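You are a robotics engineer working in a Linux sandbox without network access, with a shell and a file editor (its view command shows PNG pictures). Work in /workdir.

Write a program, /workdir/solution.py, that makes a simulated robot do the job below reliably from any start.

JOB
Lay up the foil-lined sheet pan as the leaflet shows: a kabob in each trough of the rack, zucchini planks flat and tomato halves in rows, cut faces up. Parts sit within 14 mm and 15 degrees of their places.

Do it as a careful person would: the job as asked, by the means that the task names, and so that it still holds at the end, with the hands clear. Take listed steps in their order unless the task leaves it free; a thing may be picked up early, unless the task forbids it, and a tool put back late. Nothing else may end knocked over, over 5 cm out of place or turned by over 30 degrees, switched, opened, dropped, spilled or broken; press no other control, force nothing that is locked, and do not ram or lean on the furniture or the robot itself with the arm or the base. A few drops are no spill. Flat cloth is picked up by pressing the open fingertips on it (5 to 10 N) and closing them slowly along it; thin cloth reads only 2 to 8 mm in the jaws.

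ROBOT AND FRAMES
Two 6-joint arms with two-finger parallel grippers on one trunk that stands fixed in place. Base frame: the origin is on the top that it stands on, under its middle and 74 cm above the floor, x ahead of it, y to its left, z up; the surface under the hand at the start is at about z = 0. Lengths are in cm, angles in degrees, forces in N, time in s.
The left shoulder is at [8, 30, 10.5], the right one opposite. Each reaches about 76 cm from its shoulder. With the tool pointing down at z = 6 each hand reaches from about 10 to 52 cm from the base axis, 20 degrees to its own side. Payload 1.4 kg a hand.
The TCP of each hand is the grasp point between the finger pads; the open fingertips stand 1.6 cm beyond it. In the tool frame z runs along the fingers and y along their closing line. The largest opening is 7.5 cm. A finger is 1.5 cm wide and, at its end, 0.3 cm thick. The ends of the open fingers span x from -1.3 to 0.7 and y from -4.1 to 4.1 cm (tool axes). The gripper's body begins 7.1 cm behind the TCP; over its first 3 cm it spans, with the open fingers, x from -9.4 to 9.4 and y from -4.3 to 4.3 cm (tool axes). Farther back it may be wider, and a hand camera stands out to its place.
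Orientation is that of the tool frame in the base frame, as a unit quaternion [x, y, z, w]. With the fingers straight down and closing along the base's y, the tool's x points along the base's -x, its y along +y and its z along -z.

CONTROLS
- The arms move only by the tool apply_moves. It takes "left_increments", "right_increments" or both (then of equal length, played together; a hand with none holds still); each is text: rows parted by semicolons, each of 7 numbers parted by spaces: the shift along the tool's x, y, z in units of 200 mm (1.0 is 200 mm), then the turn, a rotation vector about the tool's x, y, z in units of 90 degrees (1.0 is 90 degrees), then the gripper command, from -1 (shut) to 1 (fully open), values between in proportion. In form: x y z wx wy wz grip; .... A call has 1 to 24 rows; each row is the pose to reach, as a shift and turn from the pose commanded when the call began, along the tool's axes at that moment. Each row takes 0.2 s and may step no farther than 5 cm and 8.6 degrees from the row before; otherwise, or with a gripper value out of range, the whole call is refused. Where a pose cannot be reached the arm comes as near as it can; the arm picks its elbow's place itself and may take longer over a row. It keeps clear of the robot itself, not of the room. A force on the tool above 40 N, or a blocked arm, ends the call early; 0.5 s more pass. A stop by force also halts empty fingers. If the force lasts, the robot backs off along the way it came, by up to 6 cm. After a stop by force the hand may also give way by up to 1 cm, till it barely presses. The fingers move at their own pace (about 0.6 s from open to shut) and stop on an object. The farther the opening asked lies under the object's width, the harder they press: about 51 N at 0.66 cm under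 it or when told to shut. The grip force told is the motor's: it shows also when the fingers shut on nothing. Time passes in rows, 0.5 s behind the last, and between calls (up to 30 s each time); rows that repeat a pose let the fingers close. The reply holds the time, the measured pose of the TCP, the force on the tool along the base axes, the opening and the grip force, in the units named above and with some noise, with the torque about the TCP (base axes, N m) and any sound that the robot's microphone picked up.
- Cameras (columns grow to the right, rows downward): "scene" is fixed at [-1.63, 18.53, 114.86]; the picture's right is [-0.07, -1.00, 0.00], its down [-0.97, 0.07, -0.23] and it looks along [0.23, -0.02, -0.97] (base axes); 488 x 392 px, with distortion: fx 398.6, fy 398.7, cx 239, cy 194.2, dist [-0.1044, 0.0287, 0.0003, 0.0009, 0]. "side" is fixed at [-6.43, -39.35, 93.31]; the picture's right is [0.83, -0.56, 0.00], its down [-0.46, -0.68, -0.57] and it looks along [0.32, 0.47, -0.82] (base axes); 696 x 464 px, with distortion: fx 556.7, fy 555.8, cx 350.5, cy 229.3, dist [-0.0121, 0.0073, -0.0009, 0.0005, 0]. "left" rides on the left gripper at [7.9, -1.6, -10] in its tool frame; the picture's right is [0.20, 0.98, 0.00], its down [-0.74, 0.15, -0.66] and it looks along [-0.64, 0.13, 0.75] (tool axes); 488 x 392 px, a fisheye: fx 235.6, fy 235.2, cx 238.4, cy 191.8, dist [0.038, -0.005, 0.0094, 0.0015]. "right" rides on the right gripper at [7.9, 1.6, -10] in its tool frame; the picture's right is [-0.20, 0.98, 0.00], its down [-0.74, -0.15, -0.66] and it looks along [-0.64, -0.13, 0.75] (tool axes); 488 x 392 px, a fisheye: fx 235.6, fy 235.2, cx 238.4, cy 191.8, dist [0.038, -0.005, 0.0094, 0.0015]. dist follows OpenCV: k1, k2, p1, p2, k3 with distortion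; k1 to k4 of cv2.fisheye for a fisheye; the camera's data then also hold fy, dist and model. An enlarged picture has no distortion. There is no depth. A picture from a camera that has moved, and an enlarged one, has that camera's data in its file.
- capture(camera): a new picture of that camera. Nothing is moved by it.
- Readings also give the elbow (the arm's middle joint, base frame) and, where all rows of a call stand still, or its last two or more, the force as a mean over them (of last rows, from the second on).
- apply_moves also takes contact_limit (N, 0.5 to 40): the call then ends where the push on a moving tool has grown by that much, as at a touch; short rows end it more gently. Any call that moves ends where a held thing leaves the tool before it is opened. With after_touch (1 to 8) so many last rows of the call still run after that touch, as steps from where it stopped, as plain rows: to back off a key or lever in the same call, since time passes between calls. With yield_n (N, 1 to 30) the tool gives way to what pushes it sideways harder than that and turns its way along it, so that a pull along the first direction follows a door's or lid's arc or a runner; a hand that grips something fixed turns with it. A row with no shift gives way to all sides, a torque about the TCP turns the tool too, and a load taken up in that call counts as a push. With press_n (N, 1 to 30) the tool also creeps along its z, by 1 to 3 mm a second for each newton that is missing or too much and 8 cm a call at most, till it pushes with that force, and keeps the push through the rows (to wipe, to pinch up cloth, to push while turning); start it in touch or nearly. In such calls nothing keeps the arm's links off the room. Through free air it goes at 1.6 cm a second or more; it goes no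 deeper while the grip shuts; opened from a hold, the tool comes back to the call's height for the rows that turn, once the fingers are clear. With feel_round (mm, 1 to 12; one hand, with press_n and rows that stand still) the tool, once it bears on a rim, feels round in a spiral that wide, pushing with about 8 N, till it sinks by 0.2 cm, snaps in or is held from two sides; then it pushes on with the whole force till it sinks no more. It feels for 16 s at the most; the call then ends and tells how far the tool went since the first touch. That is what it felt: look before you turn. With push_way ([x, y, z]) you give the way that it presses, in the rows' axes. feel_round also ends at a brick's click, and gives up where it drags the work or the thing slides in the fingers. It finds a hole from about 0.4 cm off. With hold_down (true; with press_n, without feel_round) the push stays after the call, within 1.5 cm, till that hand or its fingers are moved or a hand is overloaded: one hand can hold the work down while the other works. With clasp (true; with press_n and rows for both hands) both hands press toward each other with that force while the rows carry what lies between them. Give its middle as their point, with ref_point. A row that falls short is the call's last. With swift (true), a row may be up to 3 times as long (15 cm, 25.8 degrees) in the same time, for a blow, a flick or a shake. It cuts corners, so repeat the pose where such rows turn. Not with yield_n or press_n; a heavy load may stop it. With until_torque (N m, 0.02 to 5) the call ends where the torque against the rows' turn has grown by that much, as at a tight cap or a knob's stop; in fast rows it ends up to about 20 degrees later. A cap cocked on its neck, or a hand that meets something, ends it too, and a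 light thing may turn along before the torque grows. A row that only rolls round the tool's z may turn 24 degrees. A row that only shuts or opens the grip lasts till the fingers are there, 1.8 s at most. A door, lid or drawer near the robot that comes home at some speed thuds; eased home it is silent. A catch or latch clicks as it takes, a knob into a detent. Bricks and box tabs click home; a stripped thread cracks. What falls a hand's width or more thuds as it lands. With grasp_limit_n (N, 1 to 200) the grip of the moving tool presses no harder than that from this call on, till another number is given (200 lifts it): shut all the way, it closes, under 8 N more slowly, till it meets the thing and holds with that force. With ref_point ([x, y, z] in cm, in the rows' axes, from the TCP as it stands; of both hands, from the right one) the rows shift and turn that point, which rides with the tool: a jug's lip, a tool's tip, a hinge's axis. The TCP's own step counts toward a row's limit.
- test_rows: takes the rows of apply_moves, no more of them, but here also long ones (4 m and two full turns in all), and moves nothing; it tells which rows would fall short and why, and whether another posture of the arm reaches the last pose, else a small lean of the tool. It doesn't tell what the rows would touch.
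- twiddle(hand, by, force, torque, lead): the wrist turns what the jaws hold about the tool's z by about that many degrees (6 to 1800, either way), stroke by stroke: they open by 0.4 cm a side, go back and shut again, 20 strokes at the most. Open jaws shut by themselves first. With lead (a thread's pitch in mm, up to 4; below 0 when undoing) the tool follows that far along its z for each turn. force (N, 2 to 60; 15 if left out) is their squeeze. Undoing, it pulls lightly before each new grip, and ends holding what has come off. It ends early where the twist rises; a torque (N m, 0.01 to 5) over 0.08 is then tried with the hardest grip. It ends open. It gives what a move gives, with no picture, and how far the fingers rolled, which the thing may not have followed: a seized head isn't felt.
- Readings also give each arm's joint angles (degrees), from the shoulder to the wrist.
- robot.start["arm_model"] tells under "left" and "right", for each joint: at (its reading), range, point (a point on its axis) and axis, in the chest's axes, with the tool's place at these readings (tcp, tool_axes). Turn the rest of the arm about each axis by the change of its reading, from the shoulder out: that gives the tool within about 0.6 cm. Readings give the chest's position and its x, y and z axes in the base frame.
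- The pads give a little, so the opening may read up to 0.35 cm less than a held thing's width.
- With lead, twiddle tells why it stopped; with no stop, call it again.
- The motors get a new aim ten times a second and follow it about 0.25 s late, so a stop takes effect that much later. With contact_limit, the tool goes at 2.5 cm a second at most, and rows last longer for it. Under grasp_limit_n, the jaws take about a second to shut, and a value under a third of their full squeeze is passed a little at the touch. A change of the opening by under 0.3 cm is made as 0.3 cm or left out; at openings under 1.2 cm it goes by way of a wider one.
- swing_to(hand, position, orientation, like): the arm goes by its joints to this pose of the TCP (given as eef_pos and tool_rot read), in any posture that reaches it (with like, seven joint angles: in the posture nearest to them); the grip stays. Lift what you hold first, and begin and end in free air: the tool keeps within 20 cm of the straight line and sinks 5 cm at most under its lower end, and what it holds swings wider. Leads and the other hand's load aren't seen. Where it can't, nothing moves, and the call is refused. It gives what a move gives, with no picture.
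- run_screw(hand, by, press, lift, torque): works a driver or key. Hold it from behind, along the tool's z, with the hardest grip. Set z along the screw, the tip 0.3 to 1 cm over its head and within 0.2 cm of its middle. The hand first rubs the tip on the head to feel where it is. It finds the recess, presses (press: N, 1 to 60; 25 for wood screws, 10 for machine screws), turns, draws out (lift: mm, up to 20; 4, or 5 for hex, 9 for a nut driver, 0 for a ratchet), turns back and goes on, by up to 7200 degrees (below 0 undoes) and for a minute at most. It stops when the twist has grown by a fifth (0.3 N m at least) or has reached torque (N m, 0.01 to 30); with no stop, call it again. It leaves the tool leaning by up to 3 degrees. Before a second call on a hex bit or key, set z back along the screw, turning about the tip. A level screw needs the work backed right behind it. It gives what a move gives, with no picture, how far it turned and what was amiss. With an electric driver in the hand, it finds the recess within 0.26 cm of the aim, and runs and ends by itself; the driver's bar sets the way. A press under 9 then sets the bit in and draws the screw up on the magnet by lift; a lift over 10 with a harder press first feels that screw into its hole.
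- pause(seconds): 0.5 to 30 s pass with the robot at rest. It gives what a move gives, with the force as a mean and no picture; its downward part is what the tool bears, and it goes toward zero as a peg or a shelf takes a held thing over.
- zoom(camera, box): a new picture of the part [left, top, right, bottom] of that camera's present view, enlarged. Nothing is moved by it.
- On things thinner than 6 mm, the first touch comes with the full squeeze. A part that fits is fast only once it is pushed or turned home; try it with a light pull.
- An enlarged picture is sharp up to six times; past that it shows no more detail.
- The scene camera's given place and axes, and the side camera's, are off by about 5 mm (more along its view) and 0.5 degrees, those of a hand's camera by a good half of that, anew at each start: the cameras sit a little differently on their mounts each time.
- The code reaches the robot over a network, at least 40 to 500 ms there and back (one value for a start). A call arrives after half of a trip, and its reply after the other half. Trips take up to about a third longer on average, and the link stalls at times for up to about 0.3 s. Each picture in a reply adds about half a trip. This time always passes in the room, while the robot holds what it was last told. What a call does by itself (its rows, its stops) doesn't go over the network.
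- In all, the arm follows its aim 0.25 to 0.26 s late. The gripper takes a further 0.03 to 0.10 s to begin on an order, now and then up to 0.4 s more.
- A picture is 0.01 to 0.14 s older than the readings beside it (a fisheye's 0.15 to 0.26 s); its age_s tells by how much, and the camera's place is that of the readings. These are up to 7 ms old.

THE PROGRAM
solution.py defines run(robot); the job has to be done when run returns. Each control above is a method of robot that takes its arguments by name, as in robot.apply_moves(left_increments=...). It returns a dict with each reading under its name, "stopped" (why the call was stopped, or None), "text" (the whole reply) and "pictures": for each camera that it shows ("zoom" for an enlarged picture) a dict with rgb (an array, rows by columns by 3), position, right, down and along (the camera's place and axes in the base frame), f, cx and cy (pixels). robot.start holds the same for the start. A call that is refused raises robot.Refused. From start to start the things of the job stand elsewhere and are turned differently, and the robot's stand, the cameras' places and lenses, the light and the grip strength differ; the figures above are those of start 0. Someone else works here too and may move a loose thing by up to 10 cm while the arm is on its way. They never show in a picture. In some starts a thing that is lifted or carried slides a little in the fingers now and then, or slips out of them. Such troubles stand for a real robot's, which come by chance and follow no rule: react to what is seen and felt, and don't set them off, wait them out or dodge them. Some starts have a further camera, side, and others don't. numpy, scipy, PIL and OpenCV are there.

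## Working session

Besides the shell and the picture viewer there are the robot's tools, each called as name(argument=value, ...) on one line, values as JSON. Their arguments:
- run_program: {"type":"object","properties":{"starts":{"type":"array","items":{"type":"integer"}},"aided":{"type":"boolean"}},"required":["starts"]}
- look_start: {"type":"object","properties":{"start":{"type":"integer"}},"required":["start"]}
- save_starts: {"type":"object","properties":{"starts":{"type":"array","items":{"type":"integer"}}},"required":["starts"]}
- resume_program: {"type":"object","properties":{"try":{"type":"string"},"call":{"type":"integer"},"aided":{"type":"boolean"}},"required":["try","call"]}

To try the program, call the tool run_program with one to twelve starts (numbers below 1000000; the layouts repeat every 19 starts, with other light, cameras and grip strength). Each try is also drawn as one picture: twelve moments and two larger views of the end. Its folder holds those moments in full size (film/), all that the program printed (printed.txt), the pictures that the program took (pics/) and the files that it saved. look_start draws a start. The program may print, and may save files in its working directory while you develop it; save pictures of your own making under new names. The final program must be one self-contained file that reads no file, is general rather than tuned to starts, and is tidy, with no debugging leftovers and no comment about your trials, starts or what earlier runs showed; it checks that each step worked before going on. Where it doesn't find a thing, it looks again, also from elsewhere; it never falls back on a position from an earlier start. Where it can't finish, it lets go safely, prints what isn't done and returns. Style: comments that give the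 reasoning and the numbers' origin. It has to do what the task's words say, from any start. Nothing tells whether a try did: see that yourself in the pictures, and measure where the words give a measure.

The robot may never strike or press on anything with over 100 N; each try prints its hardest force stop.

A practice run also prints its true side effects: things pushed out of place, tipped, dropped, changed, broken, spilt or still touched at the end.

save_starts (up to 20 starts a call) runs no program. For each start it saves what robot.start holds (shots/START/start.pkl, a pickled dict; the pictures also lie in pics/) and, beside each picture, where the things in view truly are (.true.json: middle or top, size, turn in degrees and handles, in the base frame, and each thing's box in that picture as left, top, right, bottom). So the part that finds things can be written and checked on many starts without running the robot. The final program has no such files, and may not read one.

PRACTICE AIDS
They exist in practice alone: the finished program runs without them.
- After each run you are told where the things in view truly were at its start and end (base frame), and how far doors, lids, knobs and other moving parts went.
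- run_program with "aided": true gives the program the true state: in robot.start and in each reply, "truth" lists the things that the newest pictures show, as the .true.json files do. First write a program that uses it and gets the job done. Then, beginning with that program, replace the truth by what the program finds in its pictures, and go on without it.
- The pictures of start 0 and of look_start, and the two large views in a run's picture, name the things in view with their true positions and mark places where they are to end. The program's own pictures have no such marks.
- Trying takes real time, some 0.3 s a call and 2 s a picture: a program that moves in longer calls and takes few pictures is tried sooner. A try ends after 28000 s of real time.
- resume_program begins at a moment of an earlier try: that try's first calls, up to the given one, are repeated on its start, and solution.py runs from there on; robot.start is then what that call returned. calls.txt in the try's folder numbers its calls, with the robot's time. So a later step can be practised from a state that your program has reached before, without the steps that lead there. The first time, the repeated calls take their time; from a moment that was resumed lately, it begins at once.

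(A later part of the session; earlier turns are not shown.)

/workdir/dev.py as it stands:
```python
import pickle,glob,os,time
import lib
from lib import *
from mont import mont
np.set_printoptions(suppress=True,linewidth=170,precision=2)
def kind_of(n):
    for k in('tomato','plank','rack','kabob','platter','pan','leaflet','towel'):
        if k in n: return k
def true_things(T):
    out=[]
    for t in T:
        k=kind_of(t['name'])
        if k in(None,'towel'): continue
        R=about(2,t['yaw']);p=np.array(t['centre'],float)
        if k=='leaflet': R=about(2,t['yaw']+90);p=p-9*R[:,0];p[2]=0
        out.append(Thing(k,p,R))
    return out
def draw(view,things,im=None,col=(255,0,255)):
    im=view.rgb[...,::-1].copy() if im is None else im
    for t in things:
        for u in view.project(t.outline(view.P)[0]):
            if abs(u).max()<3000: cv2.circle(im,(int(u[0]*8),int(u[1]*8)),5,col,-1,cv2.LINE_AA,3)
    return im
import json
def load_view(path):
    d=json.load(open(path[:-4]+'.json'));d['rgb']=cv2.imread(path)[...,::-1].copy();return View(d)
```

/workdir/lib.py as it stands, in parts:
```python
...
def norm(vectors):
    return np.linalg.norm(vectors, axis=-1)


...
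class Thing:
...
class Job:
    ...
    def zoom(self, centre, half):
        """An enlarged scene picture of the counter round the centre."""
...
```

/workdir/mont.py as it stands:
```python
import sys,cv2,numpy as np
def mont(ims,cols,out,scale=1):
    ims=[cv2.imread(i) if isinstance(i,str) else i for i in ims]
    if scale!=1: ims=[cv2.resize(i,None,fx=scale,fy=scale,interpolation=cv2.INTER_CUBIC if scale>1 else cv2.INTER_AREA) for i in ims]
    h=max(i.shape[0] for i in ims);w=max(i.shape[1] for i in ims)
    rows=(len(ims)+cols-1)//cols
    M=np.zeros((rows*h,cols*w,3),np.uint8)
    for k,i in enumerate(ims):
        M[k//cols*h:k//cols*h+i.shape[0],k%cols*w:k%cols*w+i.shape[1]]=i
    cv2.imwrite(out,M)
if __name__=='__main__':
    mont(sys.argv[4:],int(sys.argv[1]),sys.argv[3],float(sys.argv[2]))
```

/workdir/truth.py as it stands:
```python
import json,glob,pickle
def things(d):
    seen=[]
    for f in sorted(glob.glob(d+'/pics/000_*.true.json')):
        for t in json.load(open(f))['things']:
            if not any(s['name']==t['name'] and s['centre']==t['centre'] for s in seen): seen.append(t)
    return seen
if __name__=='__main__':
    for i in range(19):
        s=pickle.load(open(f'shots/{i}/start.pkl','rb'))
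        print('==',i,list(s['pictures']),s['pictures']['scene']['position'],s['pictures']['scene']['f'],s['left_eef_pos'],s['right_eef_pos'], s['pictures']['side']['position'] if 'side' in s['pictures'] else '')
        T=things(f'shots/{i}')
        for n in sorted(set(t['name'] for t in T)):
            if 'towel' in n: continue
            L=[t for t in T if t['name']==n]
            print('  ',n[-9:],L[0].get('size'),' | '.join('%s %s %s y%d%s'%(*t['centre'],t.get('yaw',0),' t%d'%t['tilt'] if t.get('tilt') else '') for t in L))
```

```bash
cd /workdir; python3 tl.py runs/056_start243 rack,kabob,plank 0 520 | cut -c1-260
```

```text
11 pan-0.8-0.5/-0.4 r(-5.1,30.5)-0.1-0.3 k(22.0,35.8)-0.4-0.1 k(9.1,24.3)-0.3-0.1 k(9.2,38.7)-0.3-0.3 k(8.6,33.4)-0.3-0.2 p(23.3,-30.6)-0.2+0.0 p(11.0,-26.7)+0.0+0.1 p(-7.0,-23.2)+0.1-0.1 p(-29.4,-9.8)MISS
40 pan-0.8-0.5/-0.4 r(-5.1,30.5)-0.1-0.3 k(22.0,35.8)-0.4-0.1 k(9.1,24.3)-0.3-0.1 k(9.2,38.7)-0.3-0.3 k(8.6,33.4)-0.2-0.2 p(23.3,-30.6)-0.2+0.0 p(11.0,-26.7)+0.0+0.1 p(-7.0,-23.2)+0.1-0.1 p(-29.4,-9.8)MISS
     41 MOVE rack [31.51 27.7 1.7 ] 1.5 -> [36.92 6.07 1.7 ] left [0. 0. 0. 2.36 1. ] lean 0.0 skew 0 4.26 0.0 0.0 
74 pan-0.8-0.5/-0.4 r(-0.2,8.5)+0.0-0.3 k(22.0,35.8)-0.4-0.1 k(11.9,25.5)-0.2-0.2 k(9.2,38.7)-0.3-0.3 k(8.6,33.4)-0.2-0.3 p(23.3,-30.6)-0.2-0.0 p(11.0,-26.7)+0.1+0.1 p(-7.0,-23.2)+0.1-0.1 p(-29.4,-9.8)MISS
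     75 MOVE kabob [48.48 23.07 1.95] 96.47 -> [43.89 5.88 2.9 ] left [0. 0. 0. 0. 0.9] lean 0.0 skew 0 4.3 0.24 0.0 
110 pan-0.8-0.5/-0.4 r(-0.2,8.5)+0.0-0.5 k(22.0,35.8)-0.4-0.1 k(9.2,38.7)-0.3-0.3 k(8.6,33.4)-0.3-0.3 k(7.0,8.2)-0.1-0.1 p(23.3,-30.6)-0.2-0.1 p(11.0,-26.7)+0.0+0.1 p(-7.0,-23.2)+0.1-0.2 p(-29.4,-9.8)MISS
    111 MOVE kabob [44.97 30.79 1.95] -0.89 -> [39.16 5.67 2.9 ] left [0. 0. 0. 0. 0.9] lean 0.0 skew 0 4.3 0.24 0.0 
144 pan-0.8-0.5/-0.4 r(-0.2,8.5)+0.0-0.3 k(22.0,35.8)-0.4-0.1 k(9.2,38.7)-0.3-0.3 k(7.0,8.2)-0.1-0.1 k(2.2,8.3)-0.1-0.1 p(23.3,-30.6)-0.1+0.0 p(11.0,-26.7)+0.0+0.2 p(-7.0,-23.2)+0.1-0.1 p(-29.4,-9.8)MISS
    145 MOVE kabob [45.49 36.15 1.95] 2.5 -> [34.44 5.74 2.9 ] left [0. 0. 0. 0. 0.9] lean 8.0 skew 0 5.1 0.6 0.0 
176 pan-0.8-0.5/-0.3 r(-0.2,8.5)+0.0-0.3 k(22.0,35.8)-0.4-0.2 k(7.0,8.2)-0.1-0.1 k(2.2,8.3)-0.1-0.1 k(-2.6,8.3)+0.2-0.2 p(23.3,-30.6)-0.2-0.0 p(11.0,-26.7)+0.0+0.1 p(-7.0,-23.2)+0.1-0.2 p(-29.4,-9.8)MISS
    177 MOVE kabob [58.26 33.53 1.55] 100.14 -> [29.73 5.69 2.9 ] left [0. 0. 0. 0. 0.9] lean -8.0 skew 0 5.1 0.51 0.0 
211 pan-0.8-0.5/-0.4 r(-0.2,8.5)+0.0-0.3 k(7.0,8.2)-0.1-0.1 k(2.2,8.3)-0.1-0.1 k(-2.6,8.3)+0.3-0.0 k(-7.3,8.4)MISS p(23.3,-30.6)-0.1-0.0 p(11.0,-26.7)+0.1+0.1 p(-7.0,-23.2)+0.1-0.2 p(-29.4,-9.8)MISS
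    211 SEARCH kabob 
221 pan-0.8-0.5/-0.4 r(-0.2,8.5)+0.0-0.3 k(7.0,8.2)-0.1-0.1 k(2.2,8.3)-0.1-0.1 k(-2.6,8.3)+0.3-0.0 k(-7.3,8.4)+0.1-1.8 p(23.3,-30.6)-0.1-0.0 p(11.0,-26.7)+0.1+0.1 p(-7.0,-23.2)+0.1-0.2 p(-29.4,-9.8)MISS
    226 MOVE kabob [29.75 4.19 3.35] 96.23 -> [29.75 5.7 2.9 ] left [0. 0. 0. 0. 0.9] lean 0.0 skew 0 4.3 0.24 0.0 
244 pan-0.8-0.5/-0.4 r(-0.2,8.5)+0.1-0.5 k(7.0,8.2)-0.2-0.1 k(2.2,8.3)-0.1-0.1 k(-2.6,8.3)+0.2-0.1 k(-7.3,8.4)+0.0-0.3 p(23.3,-30.6)-0.2-0.0 p(11.0,-26.7)+0.1+0.1 p(-7.0,-23.2)+0.1-0.2 p(-29.4,-9.8)-0.3-0.8
244 pan-0.8-0.5/-0.4 r(-0.2,8.5)+0.1-0.5 k(7.0,8.2)-0.2-0.1 k(2.2,8.3)-0.1-0.1 k(-2.6,8.3)+0.2-0.1 k(-7.3,8.4)+0.0-0.3 p(23.3,-30.6)-0.2-0.0 p(11.0,-26.7)+0.1+0.1 p(-7.0,-23.2)+0.1-0.2 p(-29.4,-9.8)-0.3-0.8
    245 MOVE plank [ 48.4 -28.88 1.32] 85.99 -> [44.46 -5.96 1.3 ] right [10. 0. 0. 0. 1.] lean 0.0 skew 0 4.9 0.46 0.11 
282 pan-0.8-0.5/-0.3 r(-0.2,8.5)+0.1-0.4 k(7.0,8.2)-0.1-0.1 k(2.2,8.3)-0.1-0.2 k(-2.6,8.3)+0.2-0.3 k(-7.3,8.4)MISS p(23.3,-30.6)-0.2-0.0 p(7.4,-3.7)+0.2-0.2 p(-7.0,-23.2)-0.0-0.2 p(-29.4,-9.8)MISS
    282 SEARCH kabob 
292 pan-0.8-0.5/-0.3 r(-0.2,8.5)+0.1-0.4 k(7.0,8.2)-0.1-0.1 k(2.2,8.3)-0.1-0.2 k(-2.6,8.3)+0.2-0.3 k(-7.3,8.4)+0.0-1.8 p(23.3,-30.6)-0.2-0.0 p(7.4,-3.7)+0.2-0.2 p(-7.0,-23.2)-0.0-0.2 p(-29.4,-9.8)MISS
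    297 MOVE kabob [29.7 4.19 3.22] 96.98 -> [29.76 5.66 2.9 ] right [10. 0. 0. 0. 0.9] lean -8.0 skew 0 4.3 0.68 0.29 
327 pan-0.8-0.5/-0.4 r(-0.1,8.5)+0.1-0.4 k(7.1,8.3)-0.1-0.2 k(2.3,8.3)-0.1-0.2 k(-2.5,8.3)+0.3-0.2 k(-7.1,9.0)MISS p(23.3,-30.6)-0.2-0.0 p(7.4,-3.7)+0.2-0.2 p(-7.0,-23.2)+0.0-0.2 p(-29.4,-9.8)MISS
    327 SEARCH kabob 
337 pan-0.8-0.5/-0.4 r(-0.1,8.5)+0.1-0.4 k(7.1,8.3)-0.1-0.2 k(2.3,8.3)-0.1-0.2 k(-2.5,8.3)+0.3-0.2 k(-7.1,9.0)+0.1-2.3 p(23.3,-30.6)-0.2-0.0 p(7.4,-3.7)+0.2-0.2 p(-7.0,-23.2)+0.0-0.2 p(-29.4,-9.8)MISS
    342 MOVE kabob [29.91 4.27 3.22] 98.83 -> [29.91 5.52 2.9 ] right [10. 0. 0. 0. 0.9] lean -8.0 skew 0 4.3 0.68 0.29 
373 pan-0.8-0.5/-0.4 r(0.0,8.5)+0.1-0.5 k(7.2,8.3)-0.2-0.1 k(2.4,8.3)-0.1-0.1 k(-2.4,8.3)+0.2-0.9 k(-7.1,8.9)MISS p(23.3,-30.6)-0.1-0.0 p(7.4,-3.7)+0.2-0.1 p(-7.0,-23.2)+0.0-0.1 p(-29.4,-9.8)MISS
    373 SEARCH kabob 
383 pan-0.8-0.5/-0.4 r(0.0,8.5)+0.1-0.5 k(7.2,8.3)-0.2-0.1 k(2.4,8.3)-0.1-0.1 k(-2.4,8.3)+0.2-0.9 k(-7.1,8.9)+0.3-2.3 p(23.3,-30.6)-0.1-0.0 p(7.4,-3.7)+0.2-0.1 p(-7.0,-23.2)+0.0-0.1 p(-29.4,-9.8)MISS
    388 MOVE kabob [30.1 4.13 3.22] 99.89 -> [29.99 5.4 2.9 ] right [10. 0. 0. 0. 0.9] lean 0.0 skew 0 4.3 0.95 0.29 
421 pan-0.8-0.5/-0.3 r(0.1,8.5)+0.1-0.7 k(7.3,8.3)-0.2-0.1 k(2.5,8.3)-0.1-0.1 k(-2.4,8.3)+0.2-0.2 k(-7.0,10.4)MISS p(23.3,-30.6)-0.2-0.0 p(7.4,-3.7)+0.2-0.1 p(-7.0,-23.2)+0.0-0.1 p(-29.4,-9.8)MISS
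    421 SEARCH kabob 
431 pan-0.8-0.5/-0.3 r(0.1,8.5)+0.1-0.7 k(7.3,8.3)-0.2-0.1 k(2.5,8.3)-0.1-0.1 k(-2.4,8.3)+0.2-0.2 k(-7.0,10.4)MISS p(23.3,-30.6)-0.2-0.0 p(7.4,-3.7)+0.2-0.1 p(-7.0,-23.2)+0.0-0.1 p(-29.4,-9.8)MISS
439 pan-0.8-0.5/-0.3 r(0.1,8.5)+0.1-0.7 k(7.3,8.3)-0.2-0.1 k(2.5,8.3)-0.1-0.1 k(-2.4,8.3)+0.2-0.2 k(-7.0,10.4)MISS p(23.3,-30.6)-0.2-0.0 p(7.4,-3.7)+0.2-0.1 p(-7.0,-23.2)+0.0-0.1 p(-29.4,-9.8)MISS
443 pan-0.8-0.5/-0.3 r(0.1,8.5)+0.1-0.7 k(7.3,8.3)-0.2-0.1 k(2.5,8.3)-0.1-0.1 k(-2.4,8.3)+0.2-0.2 k(-7.0,10.4)MISS p(23.3,-30.6)-0.2-0.0 p(7.4,-3.7)+0.2-0.1 p(-7.0,-23.2)+0.0-0.1 p(-29.4,-9.8)-0.1-1.2
445 pan-0.8-0.5/-0.3 r(0.1,8.5)+0.1-0.7 k(7.3,8.3)-0.2-0.1 k(2.5,8.3)-0.1-0.1 k(-2.4,8.3)+0.2-0.2 k(-7.0,10.4)+0.1+0.0 p(23.3,-30.6)-0.2-0.0 p(7.4,-3.7)+0.2-0.1 p(-7.0,-23.2)+0.0-0.1 p(-29.4,-9.8)-0.1-1.2
    448 MOVE kabob [29.97 7.97 3.65] 84.78 -> [30.05 5.19 2.9 ] right [10. 0. 0. 0. 0.9] lean -8.0 skew 0 3.7 1.77 0.29 
485 pan-0.8-0.5/-0.4 r(0.1,8.5)+0.0-0.3 k(7.3,8.3)-0.2-0.0 k(2.5,8.3)-0.1-0.1 k(-2.4,8.3)+0.2-0.1 k(-7.2,8.1)MISS p(23.3,-30.6)-0.2-0.0 p(7.4,-3.7)+0.2-0.1 p(-7.0,-23.2)+0.0-0.1 p(-29.4,-9.8)MISS
    485 SEARCH kabob 
495 pan-0.8-0.5/-0.4 r(0.1,8.5)+0.0-0.3 k(7.3,8.3)-0.2-0.0 k(2.5,8.3)-0.1-0.1 k(-2.4,8.3)+0.2-0.1 k(-7.2,8.1)MISS p(23.3,-30.6)-0.2-0.0 p(7.4,-3.7)+0.2-0.1 p(-7.0,-23.2)+0.0-0.1 p(-29.4,-9.8)MISS
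503 pan-0.8-0.5/-0.4 r(0.1,8.5)+0.0-0.3 k(7.3,8.3)-0.2-0.0 k(2.5,8.3)-0.1-0.1 k(-2.4,8.3)+0.2-0.1 k(-7.2,8.1)+0.1-0.0 p(23.3,-30.6)-0.2-0.0 p(7.4,-3.7)+0.2-0.1 p(-7.0,-23.2)+0.0-0.1 p(-29.4,-9.8)MISS
    506 MOVE plank [ 30.28 -25.79 1.34] -2.5 -> [39.53 -6.02 1.3 ] right [0. 0. 0. 0. 0.5] lean 0.0 skew 0 5.7 0.98 0.75 
```

```bash
cd /workdir; python3 tl.py runs/056_start256 rack,kabob,plank 0 520 | cut -c1-260
```

```text
11 pan+0.1-0.8/+0.0 r(-12.3,31.3)+0.5-0.7 k(22.4,32.8)-0.2-0.8 k(6.8,33.6)-0.0-0.7 k(5.0,26.5)+0.1-0.4 k(1.9,39.3)+0.1-0.8 kFAKE(-43,63) p(11.9,-26.4)-0.0+0.4 p(5.3,-27.2)+0.1+0.4 p(-1.3,-26.4)+0.2+0.4 p(-24.0,-5.8)+0.4+0.3
40 pan+0.1-0.8/+0.1 r(-12.3,31.3)+0.7-0.6 k(22.4,32.8)-0.3-1.0 k(6.8,33.6)-0.0-0.8 k(5.0,26.5)+0.0-0.5 k(1.9,39.3)+0.1-0.9 p(11.9,-26.4)-0.1+0.2 p(5.3,-27.2)-0.0+0.2 p(-1.3,-26.4)+0.1+0.3 p(-24.0,-5.8)+0.4+0.2
     41 MOVE rack [25.9 32.87 1.9 ] 2.62 -> [37.52 10.71 1.7 ] left [0. 0. 0. 2.36 1. ] lean 0.0 skew 0 4.26 0.0 0.0 
     52 STOPPED row 5 (left hand): the held thing left the tool; the commanded pose is now the measured one ip_width: 7.5 | right
66 pan+0.1-0.8/+0.2 r(-12.1,31.4)+0.9-0.8 k(22.4,32.8)-0.2-1.0 k(6.8,33.6)+0.0-0.8 k(5.0,26.5)+0.1-0.5 k(1.9,39.3)+0.1-0.9 p(11.9,-26.4)-0.1+0.2 p(5.3,-27.2)-0.0+0.2 p(-1.3,-26.4)+0.1+0.3 p(-24.0,-5.8)+0.4+0.1
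     67 MOVE rack [26.26 32.73 2.2 ] 3.9 -> [37.5 10.71 1.7 ] left [ 0. 0. 0. -2.36 1. ] lean 0.0 skew 0 4.26 0.1 0.0 
96 pan+0.1-0.8/+0.1 r(-0.2,8.9)+0.1-0.1 k(22.4,32.8)-0.3-1.0 k(6.8,33.6)-0.0-0.8 k(5.0,26.5)-0.0-0.5 k(1.9,39.3)+0.1-0.9 p(11.9,-26.4)-0.1+0.2 p(5.3,-27.2)-0.0+0.2 p(-1.3,-26.4)+0.1+0.3 p(-24.0,-5.8)+0.4+0.1
     97 MOVE kabob [44.26 35.01 1.95] 18.59 -> [44.55 11.01 2.9 ] left [0. 0. 0. 0. 0.9] lean 0.0 skew 0 4.3 0.24 0.0 
127 pan+0.1-0.8/+0.2 r(-0.2,8.9)-0.1+0.4 k(22.4,32.8)-0.2-1.0 k(7.0,9.1)-0.3-0.6 k(5.0,26.5)+0.0-0.7 k(1.9,39.3)+0.2-0.9 p(11.9,-26.4)-0.2+0.2 p(5.3,-27.2)-0.1+0.2 p(-1.3,-26.4)+0.0+0.3 p(-24.0,-5.8)+0.4+0.2
    128 MOVE kabob [44.22 10.78 3.33] 90.63 -> [44.28 11.67 3.33] left [0. 0. 0. 0. 0.9] lean 0.0 skew 0 4.3 0.24 0.0 
158 pan+0.2-0.8/+0.3 r(-0.2,8.9)-0.1+0.3 k(22.4,32.8)-0.2-1.0 k(7.1,9.7)-0.3-0.7 k(5.0,26.5)+0.0-0.7 k(1.9,39.3)+0.2-0.9 p(11.9,-26.4)-0.2+0.2 p(5.3,-27.2)-0.1+0.2 p(-1.3,-26.4)-0.0+0.3 p(-24.0,-5.8)+0.4+0.2
    159 MOVE kabob [42.47 28.03 1.95] 29.99 -> [39.6 11.45 3.21] left [0. 0. 0. 0. 0.9] lean -8.0 skew 0 5.1 0.6 0.0 
190 pan+0.1-0.8/+0.1 r(-0.2,8.9)-0.2+0.6 k(22.4,32.8)-0.3-0.9 k(7.1,9.7)-0.5-0.8 k(2.3,9.3)-0.4-0.0 k(1.9,39.3)+0.1-0.8 p(11.9,-26.4)-0.2+0.2 p(5.3,-27.2)-0.0+0.2 p(-1.3,-26.4)+0.1+0.3 p(-24.0,-5.8)+0.4+0.1
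    191 MOVE kabob [44.11 11.13 3.83] 90.86 -> [44.19 11.92 3.51] left [10. 0. 0. 0. 0.9] lean 0.0 skew 0 4.3 0.95 0.29 
209 pan+0.1-0.8/+0.2 r(-0.2,8.9)+0.0+0.2 k(22.4,32.8)-0.2-1.0 k(7.1,9.7)-0.2-0.7 k(2.3,9.3)-0.2-0.2 k(1.9,39.3)+0.2-0.9 p(11.9,-26.4)-0.2+0.2 p(5.3,-27.2)-0.1+0.2 p(-1.3,-26.4)+0.0+0.3 p(-24.0,-5.8)+0.4+0.1
209 pan+0.1-0.8/+0.2 r(-0.2,8.9)+0.0+0.2 k(22.4,32.8)-0.2-1.0 k(7.1,9.7)-0.2-0.7 k(2.3,9.3)-0.2-0.2 k(1.9,39.3)+0.2-0.9 p(11.9,-26.4)-0.2+0.2 p(5.3,-27.2)-0.1+0.2 p(-1.3,-26.4)+0.0+0.3 p(-24.0,-5.8)+0.4+0.1
    210 MOVE kabob [39.45 40.64 1.95] 26.74 -> [34.95 11.24 3.09] left [0. 0. 0. 0. 0.9] lean 0.0 skew 0 5.1 0.0 0.0 
241 pan+0.2-0.8/+0.2 r(-0.2,8.9)-0.1+0.1 k(22.4,32.8)-0.2-1.0 k(7.1,9.7)-0.3-0.7 k(2.3,9.3)-0.3-0.1 k(-2.6,9.5)-0.0-0.4 p(11.9,-26.4)-0.2+0.2 p(5.3,-27.2)-0.1+0.2 p(-1.3,-26.4)+0.0+0.3 p(-24.0,-5.8)+0.4+0.1
    242 MOVE kabob [59.62 34.08 1.55] 160.72 -> [30.18 11.11 3.19] left [25. 0. 0. 0. 0.9] lean 0.0 skew 0 5.1 0.69 1.03 
274 pan+0.1-0.8/+0.2 r(-0.2,8.9)+0.3+0.4 k(7.1,9.7)-0.6-0.6 k(2.3,9.3)-0.5-0.2 k(-2.6,9.5)-0.2-0.1 k(-7.5,9.3)+0.0-0.4 p(11.9,-26.4)-0.2+0.2 p(5.3,-27.2)-0.0+0.2 p(-1.3,-26.4)+0.0+0.3 p(-24.0,-5.8)+0.4+0.1
    275 MOVE kabob [30.01 11.12 4.21] 90.68 -> [30.53 11.88 3.89] left [0. 0. 0. 0. 0.9] lean 0.0 skew 0 3.7 0.74 0.6 
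304 pan+0.1-0.8/+0.2 r(-0.2,8.9)+0.6+0.2 k(7.0,9.7)-0.5-0.6 k(2.2,9.3)-0.3-0.2 k(-2.6,9.5)-0.2-0.4 k(-7.4,9.3)+0.0-0.5 p(11.9,-26.4)-0.2+0.2 p(5.3,-27.2)-0.1+0.2 p(-1.3,-26.4)+0.0+0.3 p(-24.0,-5.8)+0.4+0.2
    306 MOVE kabob [30.13 10.99 4.66] 92.23 -> [21.5 10. 1.55] left [0. 0. 0. 0. 0.9] lean 8.0 skew 0 4.3 1.17 0.0 
    317 STOPPED row 5 (left hand): the held thing left the tool; the commanded pose is now the measured one rip_width: 7.5 | righ
331 pan+0.1-0.8/+0.2 r(-0.2,8.9)+0.4+0.6 k(7.0,9.7)-0.4-0.6 k(2.2,9.3)-0.4-0.2 k(-2.6,9.5)-0.2-0.2 k(-7.3,9.4)-0.2-0.4 kFAKE(-45,61) p(11.9,-26.4)-0.2+0.2 p(5.3,-27.2)-0.1+0.2 p(-1.3,-26.4)+0.0+0.3 p(-24.0,-5.8)+0.4+0.1
    333 MOVE kabob [44.08 11.34 4.31] 90.09 -> [41.5 32.5 1.95] left [0. 0. 0. 0. 0.9] lean 0.0 skew 0 3.7 1.08 0.0 
    344 STOPPED row 5 (left hand): the held thing left the tool; the commanded pose is now the measured one _grip_width: 7.5 | ri
358 pan+0.2-0.8/+0.2 r(-0.4,8.9)+0.6+0.9 k(6.9,9.7)-0.4-0.6 k(2.1,9.3)-0.3-0.1 k(-2.8,9.5)-0.1-0.3 k(-7.5,9.4)+0.0-0.3 p(11.9,-26.4)-0.2+0.2 p(5.3,-27.2)-0.1+0.2 p(-1.3,-26.4)+0.0+0.3 p(-24.0,-5.8)+0.4+0.1
    360 MOVE kabob [30.04 11.26 4.76] 90.1 -> [21.5 12.5 1.55] right [10. 0. 0. 0. 0.9] lean -8.0 skew 0 4.3 1.28 0.11 
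397 pan+0.2-0.8/+0.2 r(-0.4,8.9)+0.7+0.6 k(6.9,9.7)-0.4-0.7 k(2.1,9.3)-0.3-0.2 k(-2.8,9.5)-0.1-0.4 k(-16.2,10.7)+0.5-0.0 p(11.9,-26.4)-0.2+0.2 p(5.3,-27.2)-0.1+0.2 p(-1.3,-26.4)+0.0+0.3 p(-24.0,-5.8)+0.4+0.3
    399 MOVE kabob [34.61 11.27 4.57] 90.34 -> [19. 2.5 1.55] left [0. 0. 0. 0. 0.9] lean 0.0 skew 0 3.7 0.86 0.0 
    416 STOPPED row 2 (left hand): the force on the tool changed by as much as was asked; the commanded pose now lies on the row'
428 pan+0.2-0.8/+0.2 r(-0.4,8.9)+0.6+0.6 k(6.8,9.7)-0.4-0.6 k(2.0,9.3)-0.3+0.4 k(-16.2,10.7)+0.4-0.1 k(-18.7,0.5)+0.2+0.0 p(11.9,-26.4)-0.2+0.2 p(5.3,-27.2)-0.1+0.2 p(-1.3,-26.4)+0.0+0.3 p(-24.0,-5.8)+0.3+0.3
    430 MOVE kabob [39.23 11.96 4.42] 88.74 -> [41.5 32.5 1.95] left [0. 0. 0. 0. 0.9] lean 0.0 skew 0 3.7 0.92 0.0 
    441 STOPPED row 3 (left hand): the held thing left the tool; the commanded pose is now the measured one _width: 7.48 | right_
455 pan+0.2-0.8/+0.2 r(-0.4,8.9)+0.6+1.0 k(6.8,9.7)-0.4-0.7 k(2.0,9.3)-0.4-0.2 k(-16.2,10.7)+0.4-0.1 k(-18.7,0.5)+0.2+0.0 p(11.9,-26.4)-0.2+0.2 p(5.3,-27.2)-0.1+0.2 p(-1.3,-26.4)+0.0+0.3 p(-24.0,-5.8)+0.4+0.2
    457 MOVE kabob [39.15 11.32 4.57] 90.74 -> [41.5 32.5 1.95] left [0. 0. 0. 0. 0.9] lean 0.0 skew 0 3.7 1.58 0.0 
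    469 STOPPED row 8 (left hand): the held thing left the tool; the commanded pose is now the measured one _width: 7.48 | right_
485 pan+0.2-0.8/+0.2 r(-0.4,8.9)+0.1+1.4 k(6.8,9.7)-0.5-0.6 k(-4.6,12.6)+0.3-0.2 k(-16.2,10.7)+0.4-0.1 k(-18.7,0.5)+0.2-0.0 p(11.9,-26.4)-0.2+0.2 p(5.3,-27.2)-0.0+0.1 p(-1.3,-26.4)+0.0+0.3 p(-24.0,-5.8)+0.3+0.2
    487 MOVE kabob [33.18 14.59 4.57] 90.18 -> [16.5 20. 1.55] left [0. 0. 0. 0. 0.9] lean 0.0 skew 0 5.1 0.11 0.0 
516 pan+0.2-0.8/+0.1 r(-0.4,8.9)-0.2+0.5 k(6.8,9.7)-0.4-0.5 k(-16.2,10.7)+0.4-0.1 k(-18.7,0.5)+0.3+0.0 k(-21.3,17.9)+0.4-0.4 p(11.9,-26.4)-0.2+0.2 p(5.3,-27.2)-0.0+0.2 p(-1.3,-26.4)+0.1+0.3 p(-24.0,-5.8)+0.4+0.2
    517 MOVE kabob [21.74 12.82 1.55] 90.62 -> [39.32 11.68 3.41] left [0. 0. 0. 0. 0.9] lean 0.0 skew 0 4.3 0.24 1.46 
```

```bash
cd /workdir; ls runs/056_start243/pics | head -30; python3 - <<'E'
import json
for s in (243,252,256,224,251,55,0):
    import pickle
    d=pickle.load(open(f'shots/{s}/start.pkl','rb'))
    print(s,{k:(v['position'],v['f'],v['rgb'].shape) for k,v in d['pictures'].items() if k in('scene','side')})
E
python3 mont.py 3 1 /tmp/a.png shots/243/pics/*scene.png shots/252/pics/*scene.png shots/256/pics/*scene.png shots/224/pics/*scene.png shots/251/pics/*scene.png shots/55/pics/*scene.png
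```

```text
000_left.json
000_left.png
000_right.json
000_right.png
000_scene.json
000_scene.png
000_side.json
000_side.png
007_zoom.json
007_zoom.png
008_zoom.json
008_zoom.png
009_zoom.json
009_zoom.png
010_zoom.json
010_zoom.png
011_zoom.json
011_zoom.png
012_zoom.json
012_zoom.png
013_zoom.json
013_zoom.png
018_left.json
018_left.png
021_left.json
021_left.png
024_left.json
024_left.png
026_left.json
026_left.png
243 {'scene': (array([-57.82, 107.63, 126.97]), 477.5, (392, 488, 3)), 'side': (array([-23.6 ,  61.51,  78.65]), 552.6, (464, 696, 3))}
252 {'scene': (array([-9.02, 62.63, 89.87]), 356.5, (392, 488, 3)), 'side': (array([-20.43, -66.36, 130.71]), 614.8, (464, 696, 3))}
256 {'scene': (array([-11.92, -55.95,  86.4 ]), 400.0, (392, 488, 3)), 'side': (array([  7.45,  96.53, 110.75]), 614.8, (464, 696, 3))}
224 {'scene': (array([-26.73,  65.19, 123.58]), 477.5, (392, 488, 3)), 'side': (array([-89.34, 148.96, 140.14]), 614.8, (464, 696, 3))}
251 {'scene': (array([-16.6 ,  49.19, 102.36]), 420.2, (392, 488, 3)), 'side': (array([ 29.18,  87.3 , 130.33]), 577.6, (464, 696, 3))}
55 {'scene': (array([ -1.73, -61.38,  92.85]), 338.9, (392, 488, 3)), 'side': (array([-20.98,  48.32,  93.6 ]), 492.2, (464, 696, 3))}
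0 {'scene': (array([ -1.63,  18.53, 114.86]), 398.6, (392, 488, 3)), 'side': (array([ -6.43, -39.35,  93.31]), 556.7, (464, 696, 3))}
```

View /tmp/a.png

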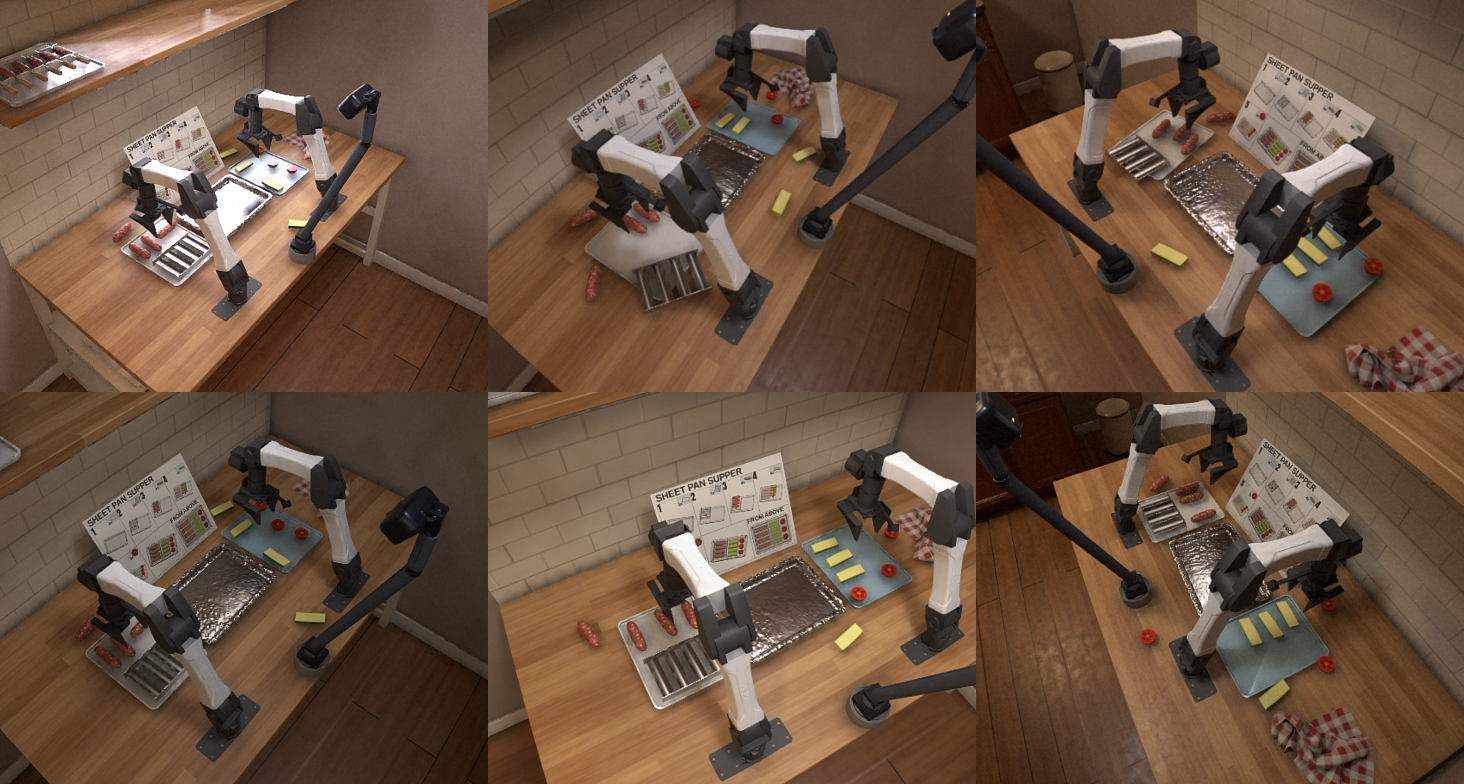

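```bash
cd /workdir; python3 - <<'E'
import glob
for s in (243,256,252):
    z=sorted(glob.glob(f'runs/056_start{s}/pics/*zoom.png'))
    print(s,len(z),[x.split('/')[-1][:-9] for x in z][:70])
E
python3 mont.py 2 1 /tmp/a.png runs/056_start243/282_survey.jpg runs/056_start256/274_survey.jpg
```

```text
243 548 ['007', '008', '009', '010', '011', '012', '013', '045', '046', '047', '048', '049', '050', '051', '070', '086', '087', '088', '089', '090', '092', '093', '1000', '1001', '1002', '1003', '1004', '1005', '1006', '1021', '1022', '1023', '1024', '1025', '1026', '1027', '1043', '1044', '1045', '1046', '1047', '1048', '1049', '1064', '1065', '1066', '1067', '1068', '1069', '1070', '1087', '1088', '1089', '1090', '1091', '1092', '1093', '1108', '1109', '1110', '1111', '1112', '1113', '1114', '1130', '1131', '1132', '1133', '1134', '1135']
256 473 ['007', '008', '009', '010', '011', '012', '013', '045', '046', '047', '048', '049', '050', '051', '076', '077', '078', '079', '080', '081', '082', '1005', '1006', '1007', '1008', '1009', '1010', '1011', '1035', '1036', '1037', '1038', '1039', '1040', '1041', '1055', '1066', '1067', '1068', '1069', '1070', '1071', '1072', '1090', '1105', '1106', '1107', '1108', '1109', '1110', '1111', '1124', '1125', '1126', '1127', '1128', '1129', '112', '1130', '113', '1146', '114', '115', '1160', '1161', '1162', '1163', '1164', '1165', '1166']
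252 243 ['007', '008', '009', '010', '011', '012', '014', '045', '046', '047', '048', '049', '050', '051', '071', '086', '087', '088', '089', '090', '091', '092', '111', '125', '126', '127', '128', '129', '130', '131', '150', '162', '163', '164', '165', '166', '167', '168', '190', '202', '203', '204', '205', '206', '207', '208', '229', '241', '242', '243', '244', '245', '246', '247', '265', '278', '279', '280', '281', '282', '283', '284', '304', '318', '319', '320', '321', '322', '323', '324']
```

View /tmp/a.png

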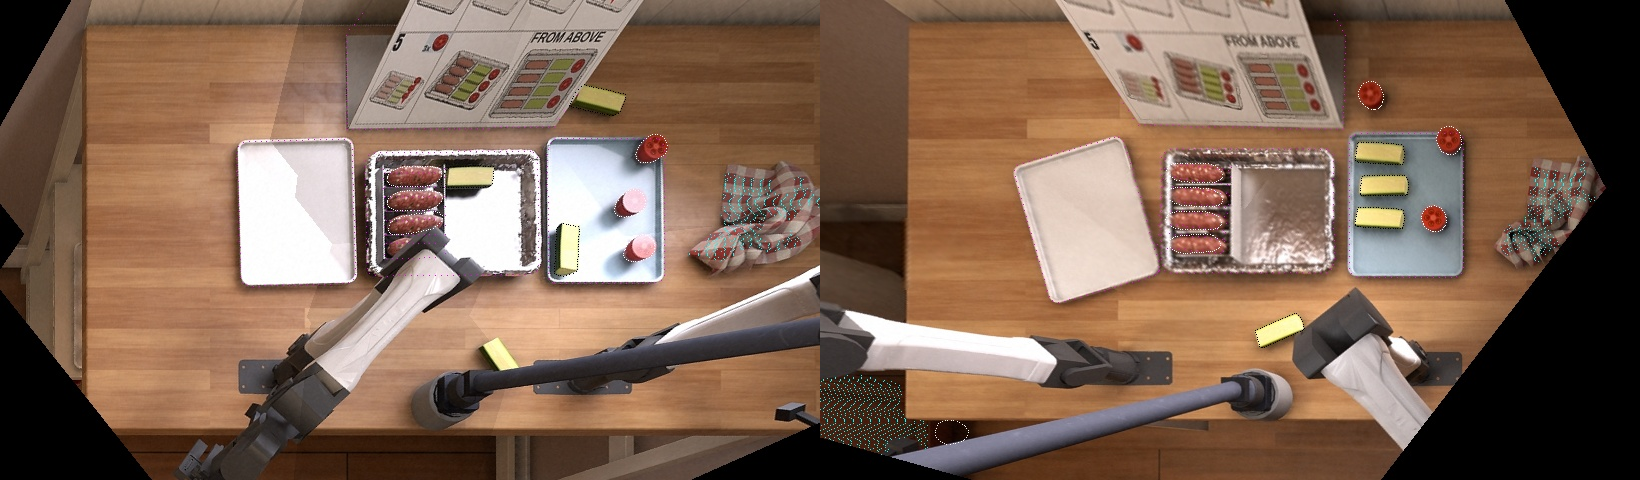

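```bash
cd /workdir
cat o9.py; cat o7.py; cat ev.py; ls *.py
```

```text
from dev import *
from truth import things
st=pickle.load(open('shots/0/start.pkl','rb'))
class FR: start=st
H=[Hand(FR,s) for s in ('left','right')]
def arm(h,park):
    p,R=h.station(*park);pts=posture(h.side,p,R)[1]
    ch=np.vstack([pts[0]*[1,1,0],pts[:5],p-8*R[:,2]+4*R[:,0],p])
    return np.vstack([np.linspace(a,b,8) for a,b in zip(ch,ch[1:])])
def hidden(P,links,G):
    d=(G-P)/norm(G-P)[:,None]
    return norm(np.cross((links-P)[None],d[:,None])).min(1)<4.5
G=[]
for n in range(19):
    for t in true_things(things(f'shots/{n}')):
        if t.kind in STEPS: G.append(t.p)
G=np.array(G)
PAN=np.vstack([grid(np.linspace(-12,12,7),np.linspace(-17,17,9),[1])+t.p for n in range(19) for t in true_things(things(f'shots/{n}')) if t.kind=='pan'])
cams={d[6:]:np.array(pickle.load(open(d+'/start.pkl','rb'))['pictures']['scene']['position']) for d in glob.glob('shots/*')}
ob=['243','256','252','224','251','55']
for h in H:
    print(h.side)
    for park in [(128,21,13,4),(140,28,13,8),(140,36,13,12),(140,44,13,25),(140,52,13,40),(90,44,13,25),(20,36,13,12),(65,18,13,4)]:
        L=arm(h,park);r={n:(hidden(P,L,G).mean()*100,hidden(P,L,PAN).mean()*100) for n,P in cams.items()}
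        o=np.array([v for n,v in r.items() if n not in ob])
        print(park,'strain %.1f'%h.strain(*h.station(*park)),'room %.0f'%Relief([],np.zeros((0,3))).body_room(h.side,*h.station(*park)).min(),'usual mean',o.mean(0).round(1),'max',o.max(0).round(1),' '.join('%s:%.0f/%.0f'%(n,*r[n]) for n in ob))
from dev import *
fs=sorted(glob.glob('runs/049_start70/pics/*_zoom.png'))
for first in (6,302):
  grp=[f for f in fs if int(f[-12:-9])>=first][:6]
  for gain in (.8,1,1.1,1.25):
    V=[]
    for f in grp:
        d=json.load(open(f[:-4]+'.json'));d['rgb']=np.clip(cv2.imread(f)[...,::-1]*float(gain),0,255).astype(np.uint8);V.append(View(d))
    fx=find_fixtures(V);food,_=find_food(V,fx,lambda t:t.quality>.2)
    print(first,gain,[f'({t.p[0]:.1f} {t.p[1]:.1f} {t.yaw:.0f} q{t.quality:.2f})' for t in food if t.kind=='plank'])
"""final true errors of runs: python3 ev.py runs/NNN_*"""
from p1 import *
import sys,re
NOM={'rack':[(0,8.5)],'kabob':[(x,8.5) for x in (7.15,2.38,-2.38,-7.15)],'plank':[(x,-3.65) for x in (7.15,2.38,-2.38,-7.15)],'tomato':[(x,-11.85) for x in (6.53,0,-6.53)]}
for run in sys.argv[1:]:
    L=open(f'{run}/log.txt').read()
    T=pickle.load(open(f'{run}/truth.pkl','rb'));o=[]
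    if T:
        last=max(T);truth=[]
        for n in range(last,last-7,-1):
            for t in T.get(n,[]):
                if not any(s['name']==t['name'] and norm(np.array(s['centre'])-t['centre'])<.5 for s in truth): truth.append(t)
        th=true_things(truth)
    else: th=[Thing(*t) for t in pickle.load(open(f'{run}/rec.pkl','rb'))[-1][1]];truth=[]
    pan=[t for t in th if t.kind=='pan'][0]
    for k,P in NOM.items():
        E=[]
        for t in th:
            if t.kind==k:
                d=pan.local(t.p)[:2]-np.array(P);d=d[norm(d).argmin()];E.append([*d,0 if k=='tomato' else wrap(t.yaw-pan.yaw-90,180)])
        E=np.array(E).reshape(-1,3)
        o.append('%s%d %.2f (%+.1f %+.1f) %.0f°'%(k[0],len(E),norm(E[:,:2]).max(),*E[:,:2].mean(0),abs(E[:,2]).max()) if len(E) else k+' none')
    F=[float(x) for x in re.findall(r'shut \S+ (\S+)',L)]
    print(run[5:],*o,'| moves',L.count('MOVE'),'search',L.count('SEARCH'),'tilted',[t.get('tilt') for t in truth if t.get('tilt') and kind_of(t['name']) in STEPS])
a1.py
a2.py
a3.py
a4.py
a5.py
a6.py
a7.py
b1.py
b2.py
b3.py
blind.py
build.py
c1.py
c10.py
c11.py
c2.py
c3.py
c4.py
c5.py
c6.py
c7.py
c8.py
c9.py
cam.py
d1.py
d2.py
d3.py
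dev.py
e1.py
e2.py
e3.py
e4.py
e5.py
e6.py
e7.py
e8.py
ev.py
g1.py
g2.py
g3.py
g4.py
g5.py
g6.py
g7.py
g8.py
k1.py
k2.py
k3.py
k4.py
k5.py
kin.py
lib.py
lib_old.py
m1.py
m2.py
m3.py
m4.py
m5.py
m6.py
mont.py
o1.py
o2.py
o3.py
o4.py
o5.py
o6.py
o7.py
o8.py
o9.py
p1.py
p2.py
p3.py
p4.py
p5.py
p6.py
q1.py
q2.py
q3.py
rect_leaf.py
shim.py
solution.py
sub.py
t1.py
t2.py
t3.py
tl.py
truth.py
vis.py
x1.py
```

```bash
cd /workdir; sed -i 's/for park in \[.*\]:/for park in [(140,35,13,25),(140,44,13,25),(140,50,13,35),(140,55,13,45),(125,50,13,35),(110,50,13,35),(90,50,13,35),(20,36,13,12),(65,18,13,4)]:/' o9.py; python3 o9.py
```

```text
left
(140, 35, 13, 25) strain 0.4 room 17 usual mean [0. 0.] max [0.  0.3] 243:1/17 256:0/0 252:1/1 224:0/2 251:0/1 55:0/0
(140, 44, 13, 25) strain 0.4 room 17 usual mean [0. 0.] max [0. 0.] 243:1/2 256:0/0 252:0/0 224:0/0 251:0/0 55:0/0
(140, 50, 13, 35) strain 0.4 room 14 usual mean [0. 0.] max [0. 0.] 243:1/1 256:0/0 252:0/0 224:0/0 251:0/0 55:0/0
(140, 55, 13, 45) strain 0.4 room 12 usual mean [0. 0.] max [0. 0.] 243:0/1 256:0/0 252:0/0 224:0/0 251:0/0 55:0/0
(125, 50, 13, 35) strain 0.0 room 14 usual mean [0. 0.] max [0. 0.] 243:0/2 256:0/0 252:0/0 224:0/0 251:0/0 55:0/0
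(110, 50, 13, 35) strain 0.0 room 14 usual mean [0. 0.] max [0. 0.] 243:2/5 256:0/0 252:0/0 224:0/0 251:0/0 55:0/0
(90, 50, 13, 35) strain 0.0 room 14 usual mean [0.1 0. ] max [0.9 0.1] 243:12/12 256:0/0 252:2/1 224:1/1 251:1/0 55:0/0
(20, 36, 13, 12) strain 0.0 room 19 usual mean [14.   2.3] max [18.4 12.4] 243:5/38 256:4/0 252:15/37 224:16/21 251:18/16 55:4/0
(65, 18, 13, 4) strain 0.0 room 18 usual mean [1.1 0.2] max [6.6 1.8] 243:18/62 256:0/0 252:14/16 224:11/12 251:11/8 55:0/0
right
(140, 35, 13, 25) strain 0.4 room 17 usual mean [0.1 0. ] max [0.4 0. ] 243:0/0 256:4/1 252:0/0 224:0/0 251:0/0 55:2/0
(140, 44, 13, 25) strain 0.4 room -79 usual mean [0. 0.] max [0. 0.] 243:0/0 256:0/0 252:0/0 224:0/0 251:0/0 55:0/0
(140, 50, 13, 35) strain 0.4 room -81 usual mean [0. 0.] max [0. 0.] 243:0/0 256:0/0 252:0/0 224:0/0 251:0/0 55:0/0
(140, 55, 13, 45) strain 0.4 room -87 usual mean [0. 0.] max [0. 0.] 243:0/0 256:0/0 252:0/0 224:0/0 251:0/0 55:0/0
(125, 50, 13, 35) strain 0.0 room -85 usual mean [0. 0.] max [0. 0.] 243:0/0 256:0/0 252:0/0 224:0/0 251:0/0 55:0/0
(110, 50, 13, 35) strain 0.0 room -85 usual mean [0. 0.] max [0.4 0. ] 243:0/0 256:0/0 252:0/0 224:0/0 251:0/0 55:0/0
(90, 50, 13, 35) strain 0.0 room -85 usual mean [0.2 0. ] max [0.4 0. ] 243:0/0 256:2/0 252:0/0 224:0/0 251:0/0 55:0/0
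(20, 36, 13, 12) strain 0.0 room 19 usual mean [2.5 0. ] max [9.6 0. ] 243:1/0 256:30/9 252:1/0 224:1/0 251:1/0 55:30/9
(65, 18, 13, 4) strain 0.0 room 18 usual mean [0.3 0. ] max [1.8 0. ] 243:0/0 256:23/6 252:0/0 224:0/0 251:0/0 55:12/1
```

```bash
cd /workdir; cat > ds.py <<'E'
"""saved surveys with truth: surveys(run) yields (n, overview views, close view or None, true things, recorded things)"""
from dev import *
def surveys(run,step=1,lo=0,hi=9999):
    T=pickle.load(open(run+'/truth.pkl','rb'));REC={}
    for r in pickle.load(open(run+'/rec.pkl','rb')): REC.setdefault(r[0],r)
    P=sorted((f for f in glob.glob(run+'/pics/*.png') if not os.path.basename(f).startswith('000')),key=lambda f:int(os.path.basename(f).split('_')[0]))
    K=sorted(T)
    if len(P)!=len(K): print(run,'count',len(P),len(K))
    F=dict(zip(K,P));out=[]
    for n in sorted(REC):
        if not lo<=n<=hi: continue
        grp=[]
        while n-len(grp) in F and 'zoom' in F[n-len(grp)]: grp.append(n-len(grp))
        grp=grp[::-1]
        if len(grp)<7: continue
        tr=[]
        for m in grp:
            for t in T[m]:
                if not any(s['name']==t['name'] and norm(np.array(s['centre'])-t['centre'])<.5 for s in tr): tr.append(t)
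        out.append((n,[F[m] for m in grp],true_things(tr),[Thing(*t) for t in REC[n][1]]))
    return out[::step]
if __name__=='__main__':
    import sys
    for run in sys.argv[1:]:
        S=surveys(run);print(run,len(S),[(s[0],len(s[1])) for s in S][:30])
E
python3 ds.py runs/056_* runs/049_*; ls runs | tr '\n' ' '; du -sh runs; df -h . | tail -1
```

```text
runs/056_start243 count 664 1819
runs/056_start243 6 [(176, 8), (221, 7), (244, 13), (538, 7), (599, 11), (648, 7)]
runs/056_start252 count 323 880
runs/056_start252 0 []
runs/056_start256 count 607 1784
runs/056_start256 2 [(40, 7), (190, 7)]
runs/049_start64 count 184 527
runs/049_start64 0 []
runs/049_start65 count 165 467
runs/049_start65 0 []
runs/049_start70 count 262 717
runs/049_start70 2 [(204, 8), (235, 8)]
runs/049_start76 count 154 426
runs/049_start76 0 []
002_start12 002_start2 003_start12 003_start8 004_start12 005_start14 006_start14 006_start2 006_start6 007_start14 008_start14 010_start14 011_start0 011_start14 011_start6 012_start14 013_start14 014_start14 015_start14 016_start14 017_start14 018_start14 019_start14 020_start1 020_start3 020_start4 021_start3 022_start3 023_start3 024_start3 025_start3 026_start3 027_start0 027_start2 027_start3 027_start5 028_start2 029_start2 030_start2 031_start2 032_start2 033_start5 034_start2 034_start5 034_start7 034_start8 035_start1 035_start10 035_start11 035_start4 035_start6 035_start9 036_start12 036_start13 036_start15 036_start16 036_start17 036_start18 037_start17 038_start17 039_start17 040_start17 041_start17 042_start17 043_start17 044_start17 045_start13 045_start17 046_start57 046_start58 046_start59 046_start60 046_start61 046_start62 047_start57 047_start59 047_start70 048_start59 048_start70 049_start64 049_start65 049_start70 049_start76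 053_start70 054_start70 055_start70 056_start243 056_start252 056_start256 4.5G	runs
/dev/vda        252G  6.5G   75G   8% /
```

```bash
cd /workdir; head -16 runs/056_start252/calls.txt | cut -c1-140; sed -n '30,45p' runs/056_start252/calls.txt | cut -c1-120; ls runs/056_start252/pics | grep png | head -40 | tr '\n' ' '
```

```text
1 5.7 s apply_moves
2 7.4 s apply_moves
3 13.3 s apply_moves
4 16.6 s apply_moves
5 16.8 s zoom
6 17.1 s zoom
7 17.4 s zoom
8 17.8 s zoom
9 18.1 s zoom
10 18.4 s zoom
11 21.0 s zoom
12 28.1 s apply_moves
13 30.0 s apply_moves
14 30.2 s capture
15 34.5 s apply_moves
16 34.7 s capture
30 75.8 s apply_moves
31 76.0 s capture
32 82.1 s apply_moves
33 83.8 s apply_moves
34 84.0 s zoom
35 84.3 s zoom
36 84.6 s zoom
37 85.0 s zoom
38 85.3 s zoom
39 85.6 s zoom
40 86.3 s zoom
41 88.8 s test_rows
42 89.9 s apply_moves
43 95.5 s apply_moves
44 98.4 s apply_moves
45 98.6 s capture
000_left.png 000_right.png 000_scene.png 000_side.png 007_zoom.png 008_zoom.png 009_zoom.png 010_zoom.png 011_zoom.png 012_zoom.png 014_zoom.png 018_left.png 021_left.png 024_left.png 026_left.png 033_right.png 036_right.png 038_right.png 041_right.png 045_zoom.png 046_zoom.png 047_zoom.png 048_zoom.png 049_zoom.png 050_zoom.png 051_zoom.png 058_left.png 067_left.png 071_zoom.png 072_left.png 086_zoom.png 087_zoom.png 088_zoom.png 089_zoom.png 090_zoom.png 091_zoom.png 092_zoom.png 099_left.png 107_left.png 111_zoom.png 
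```

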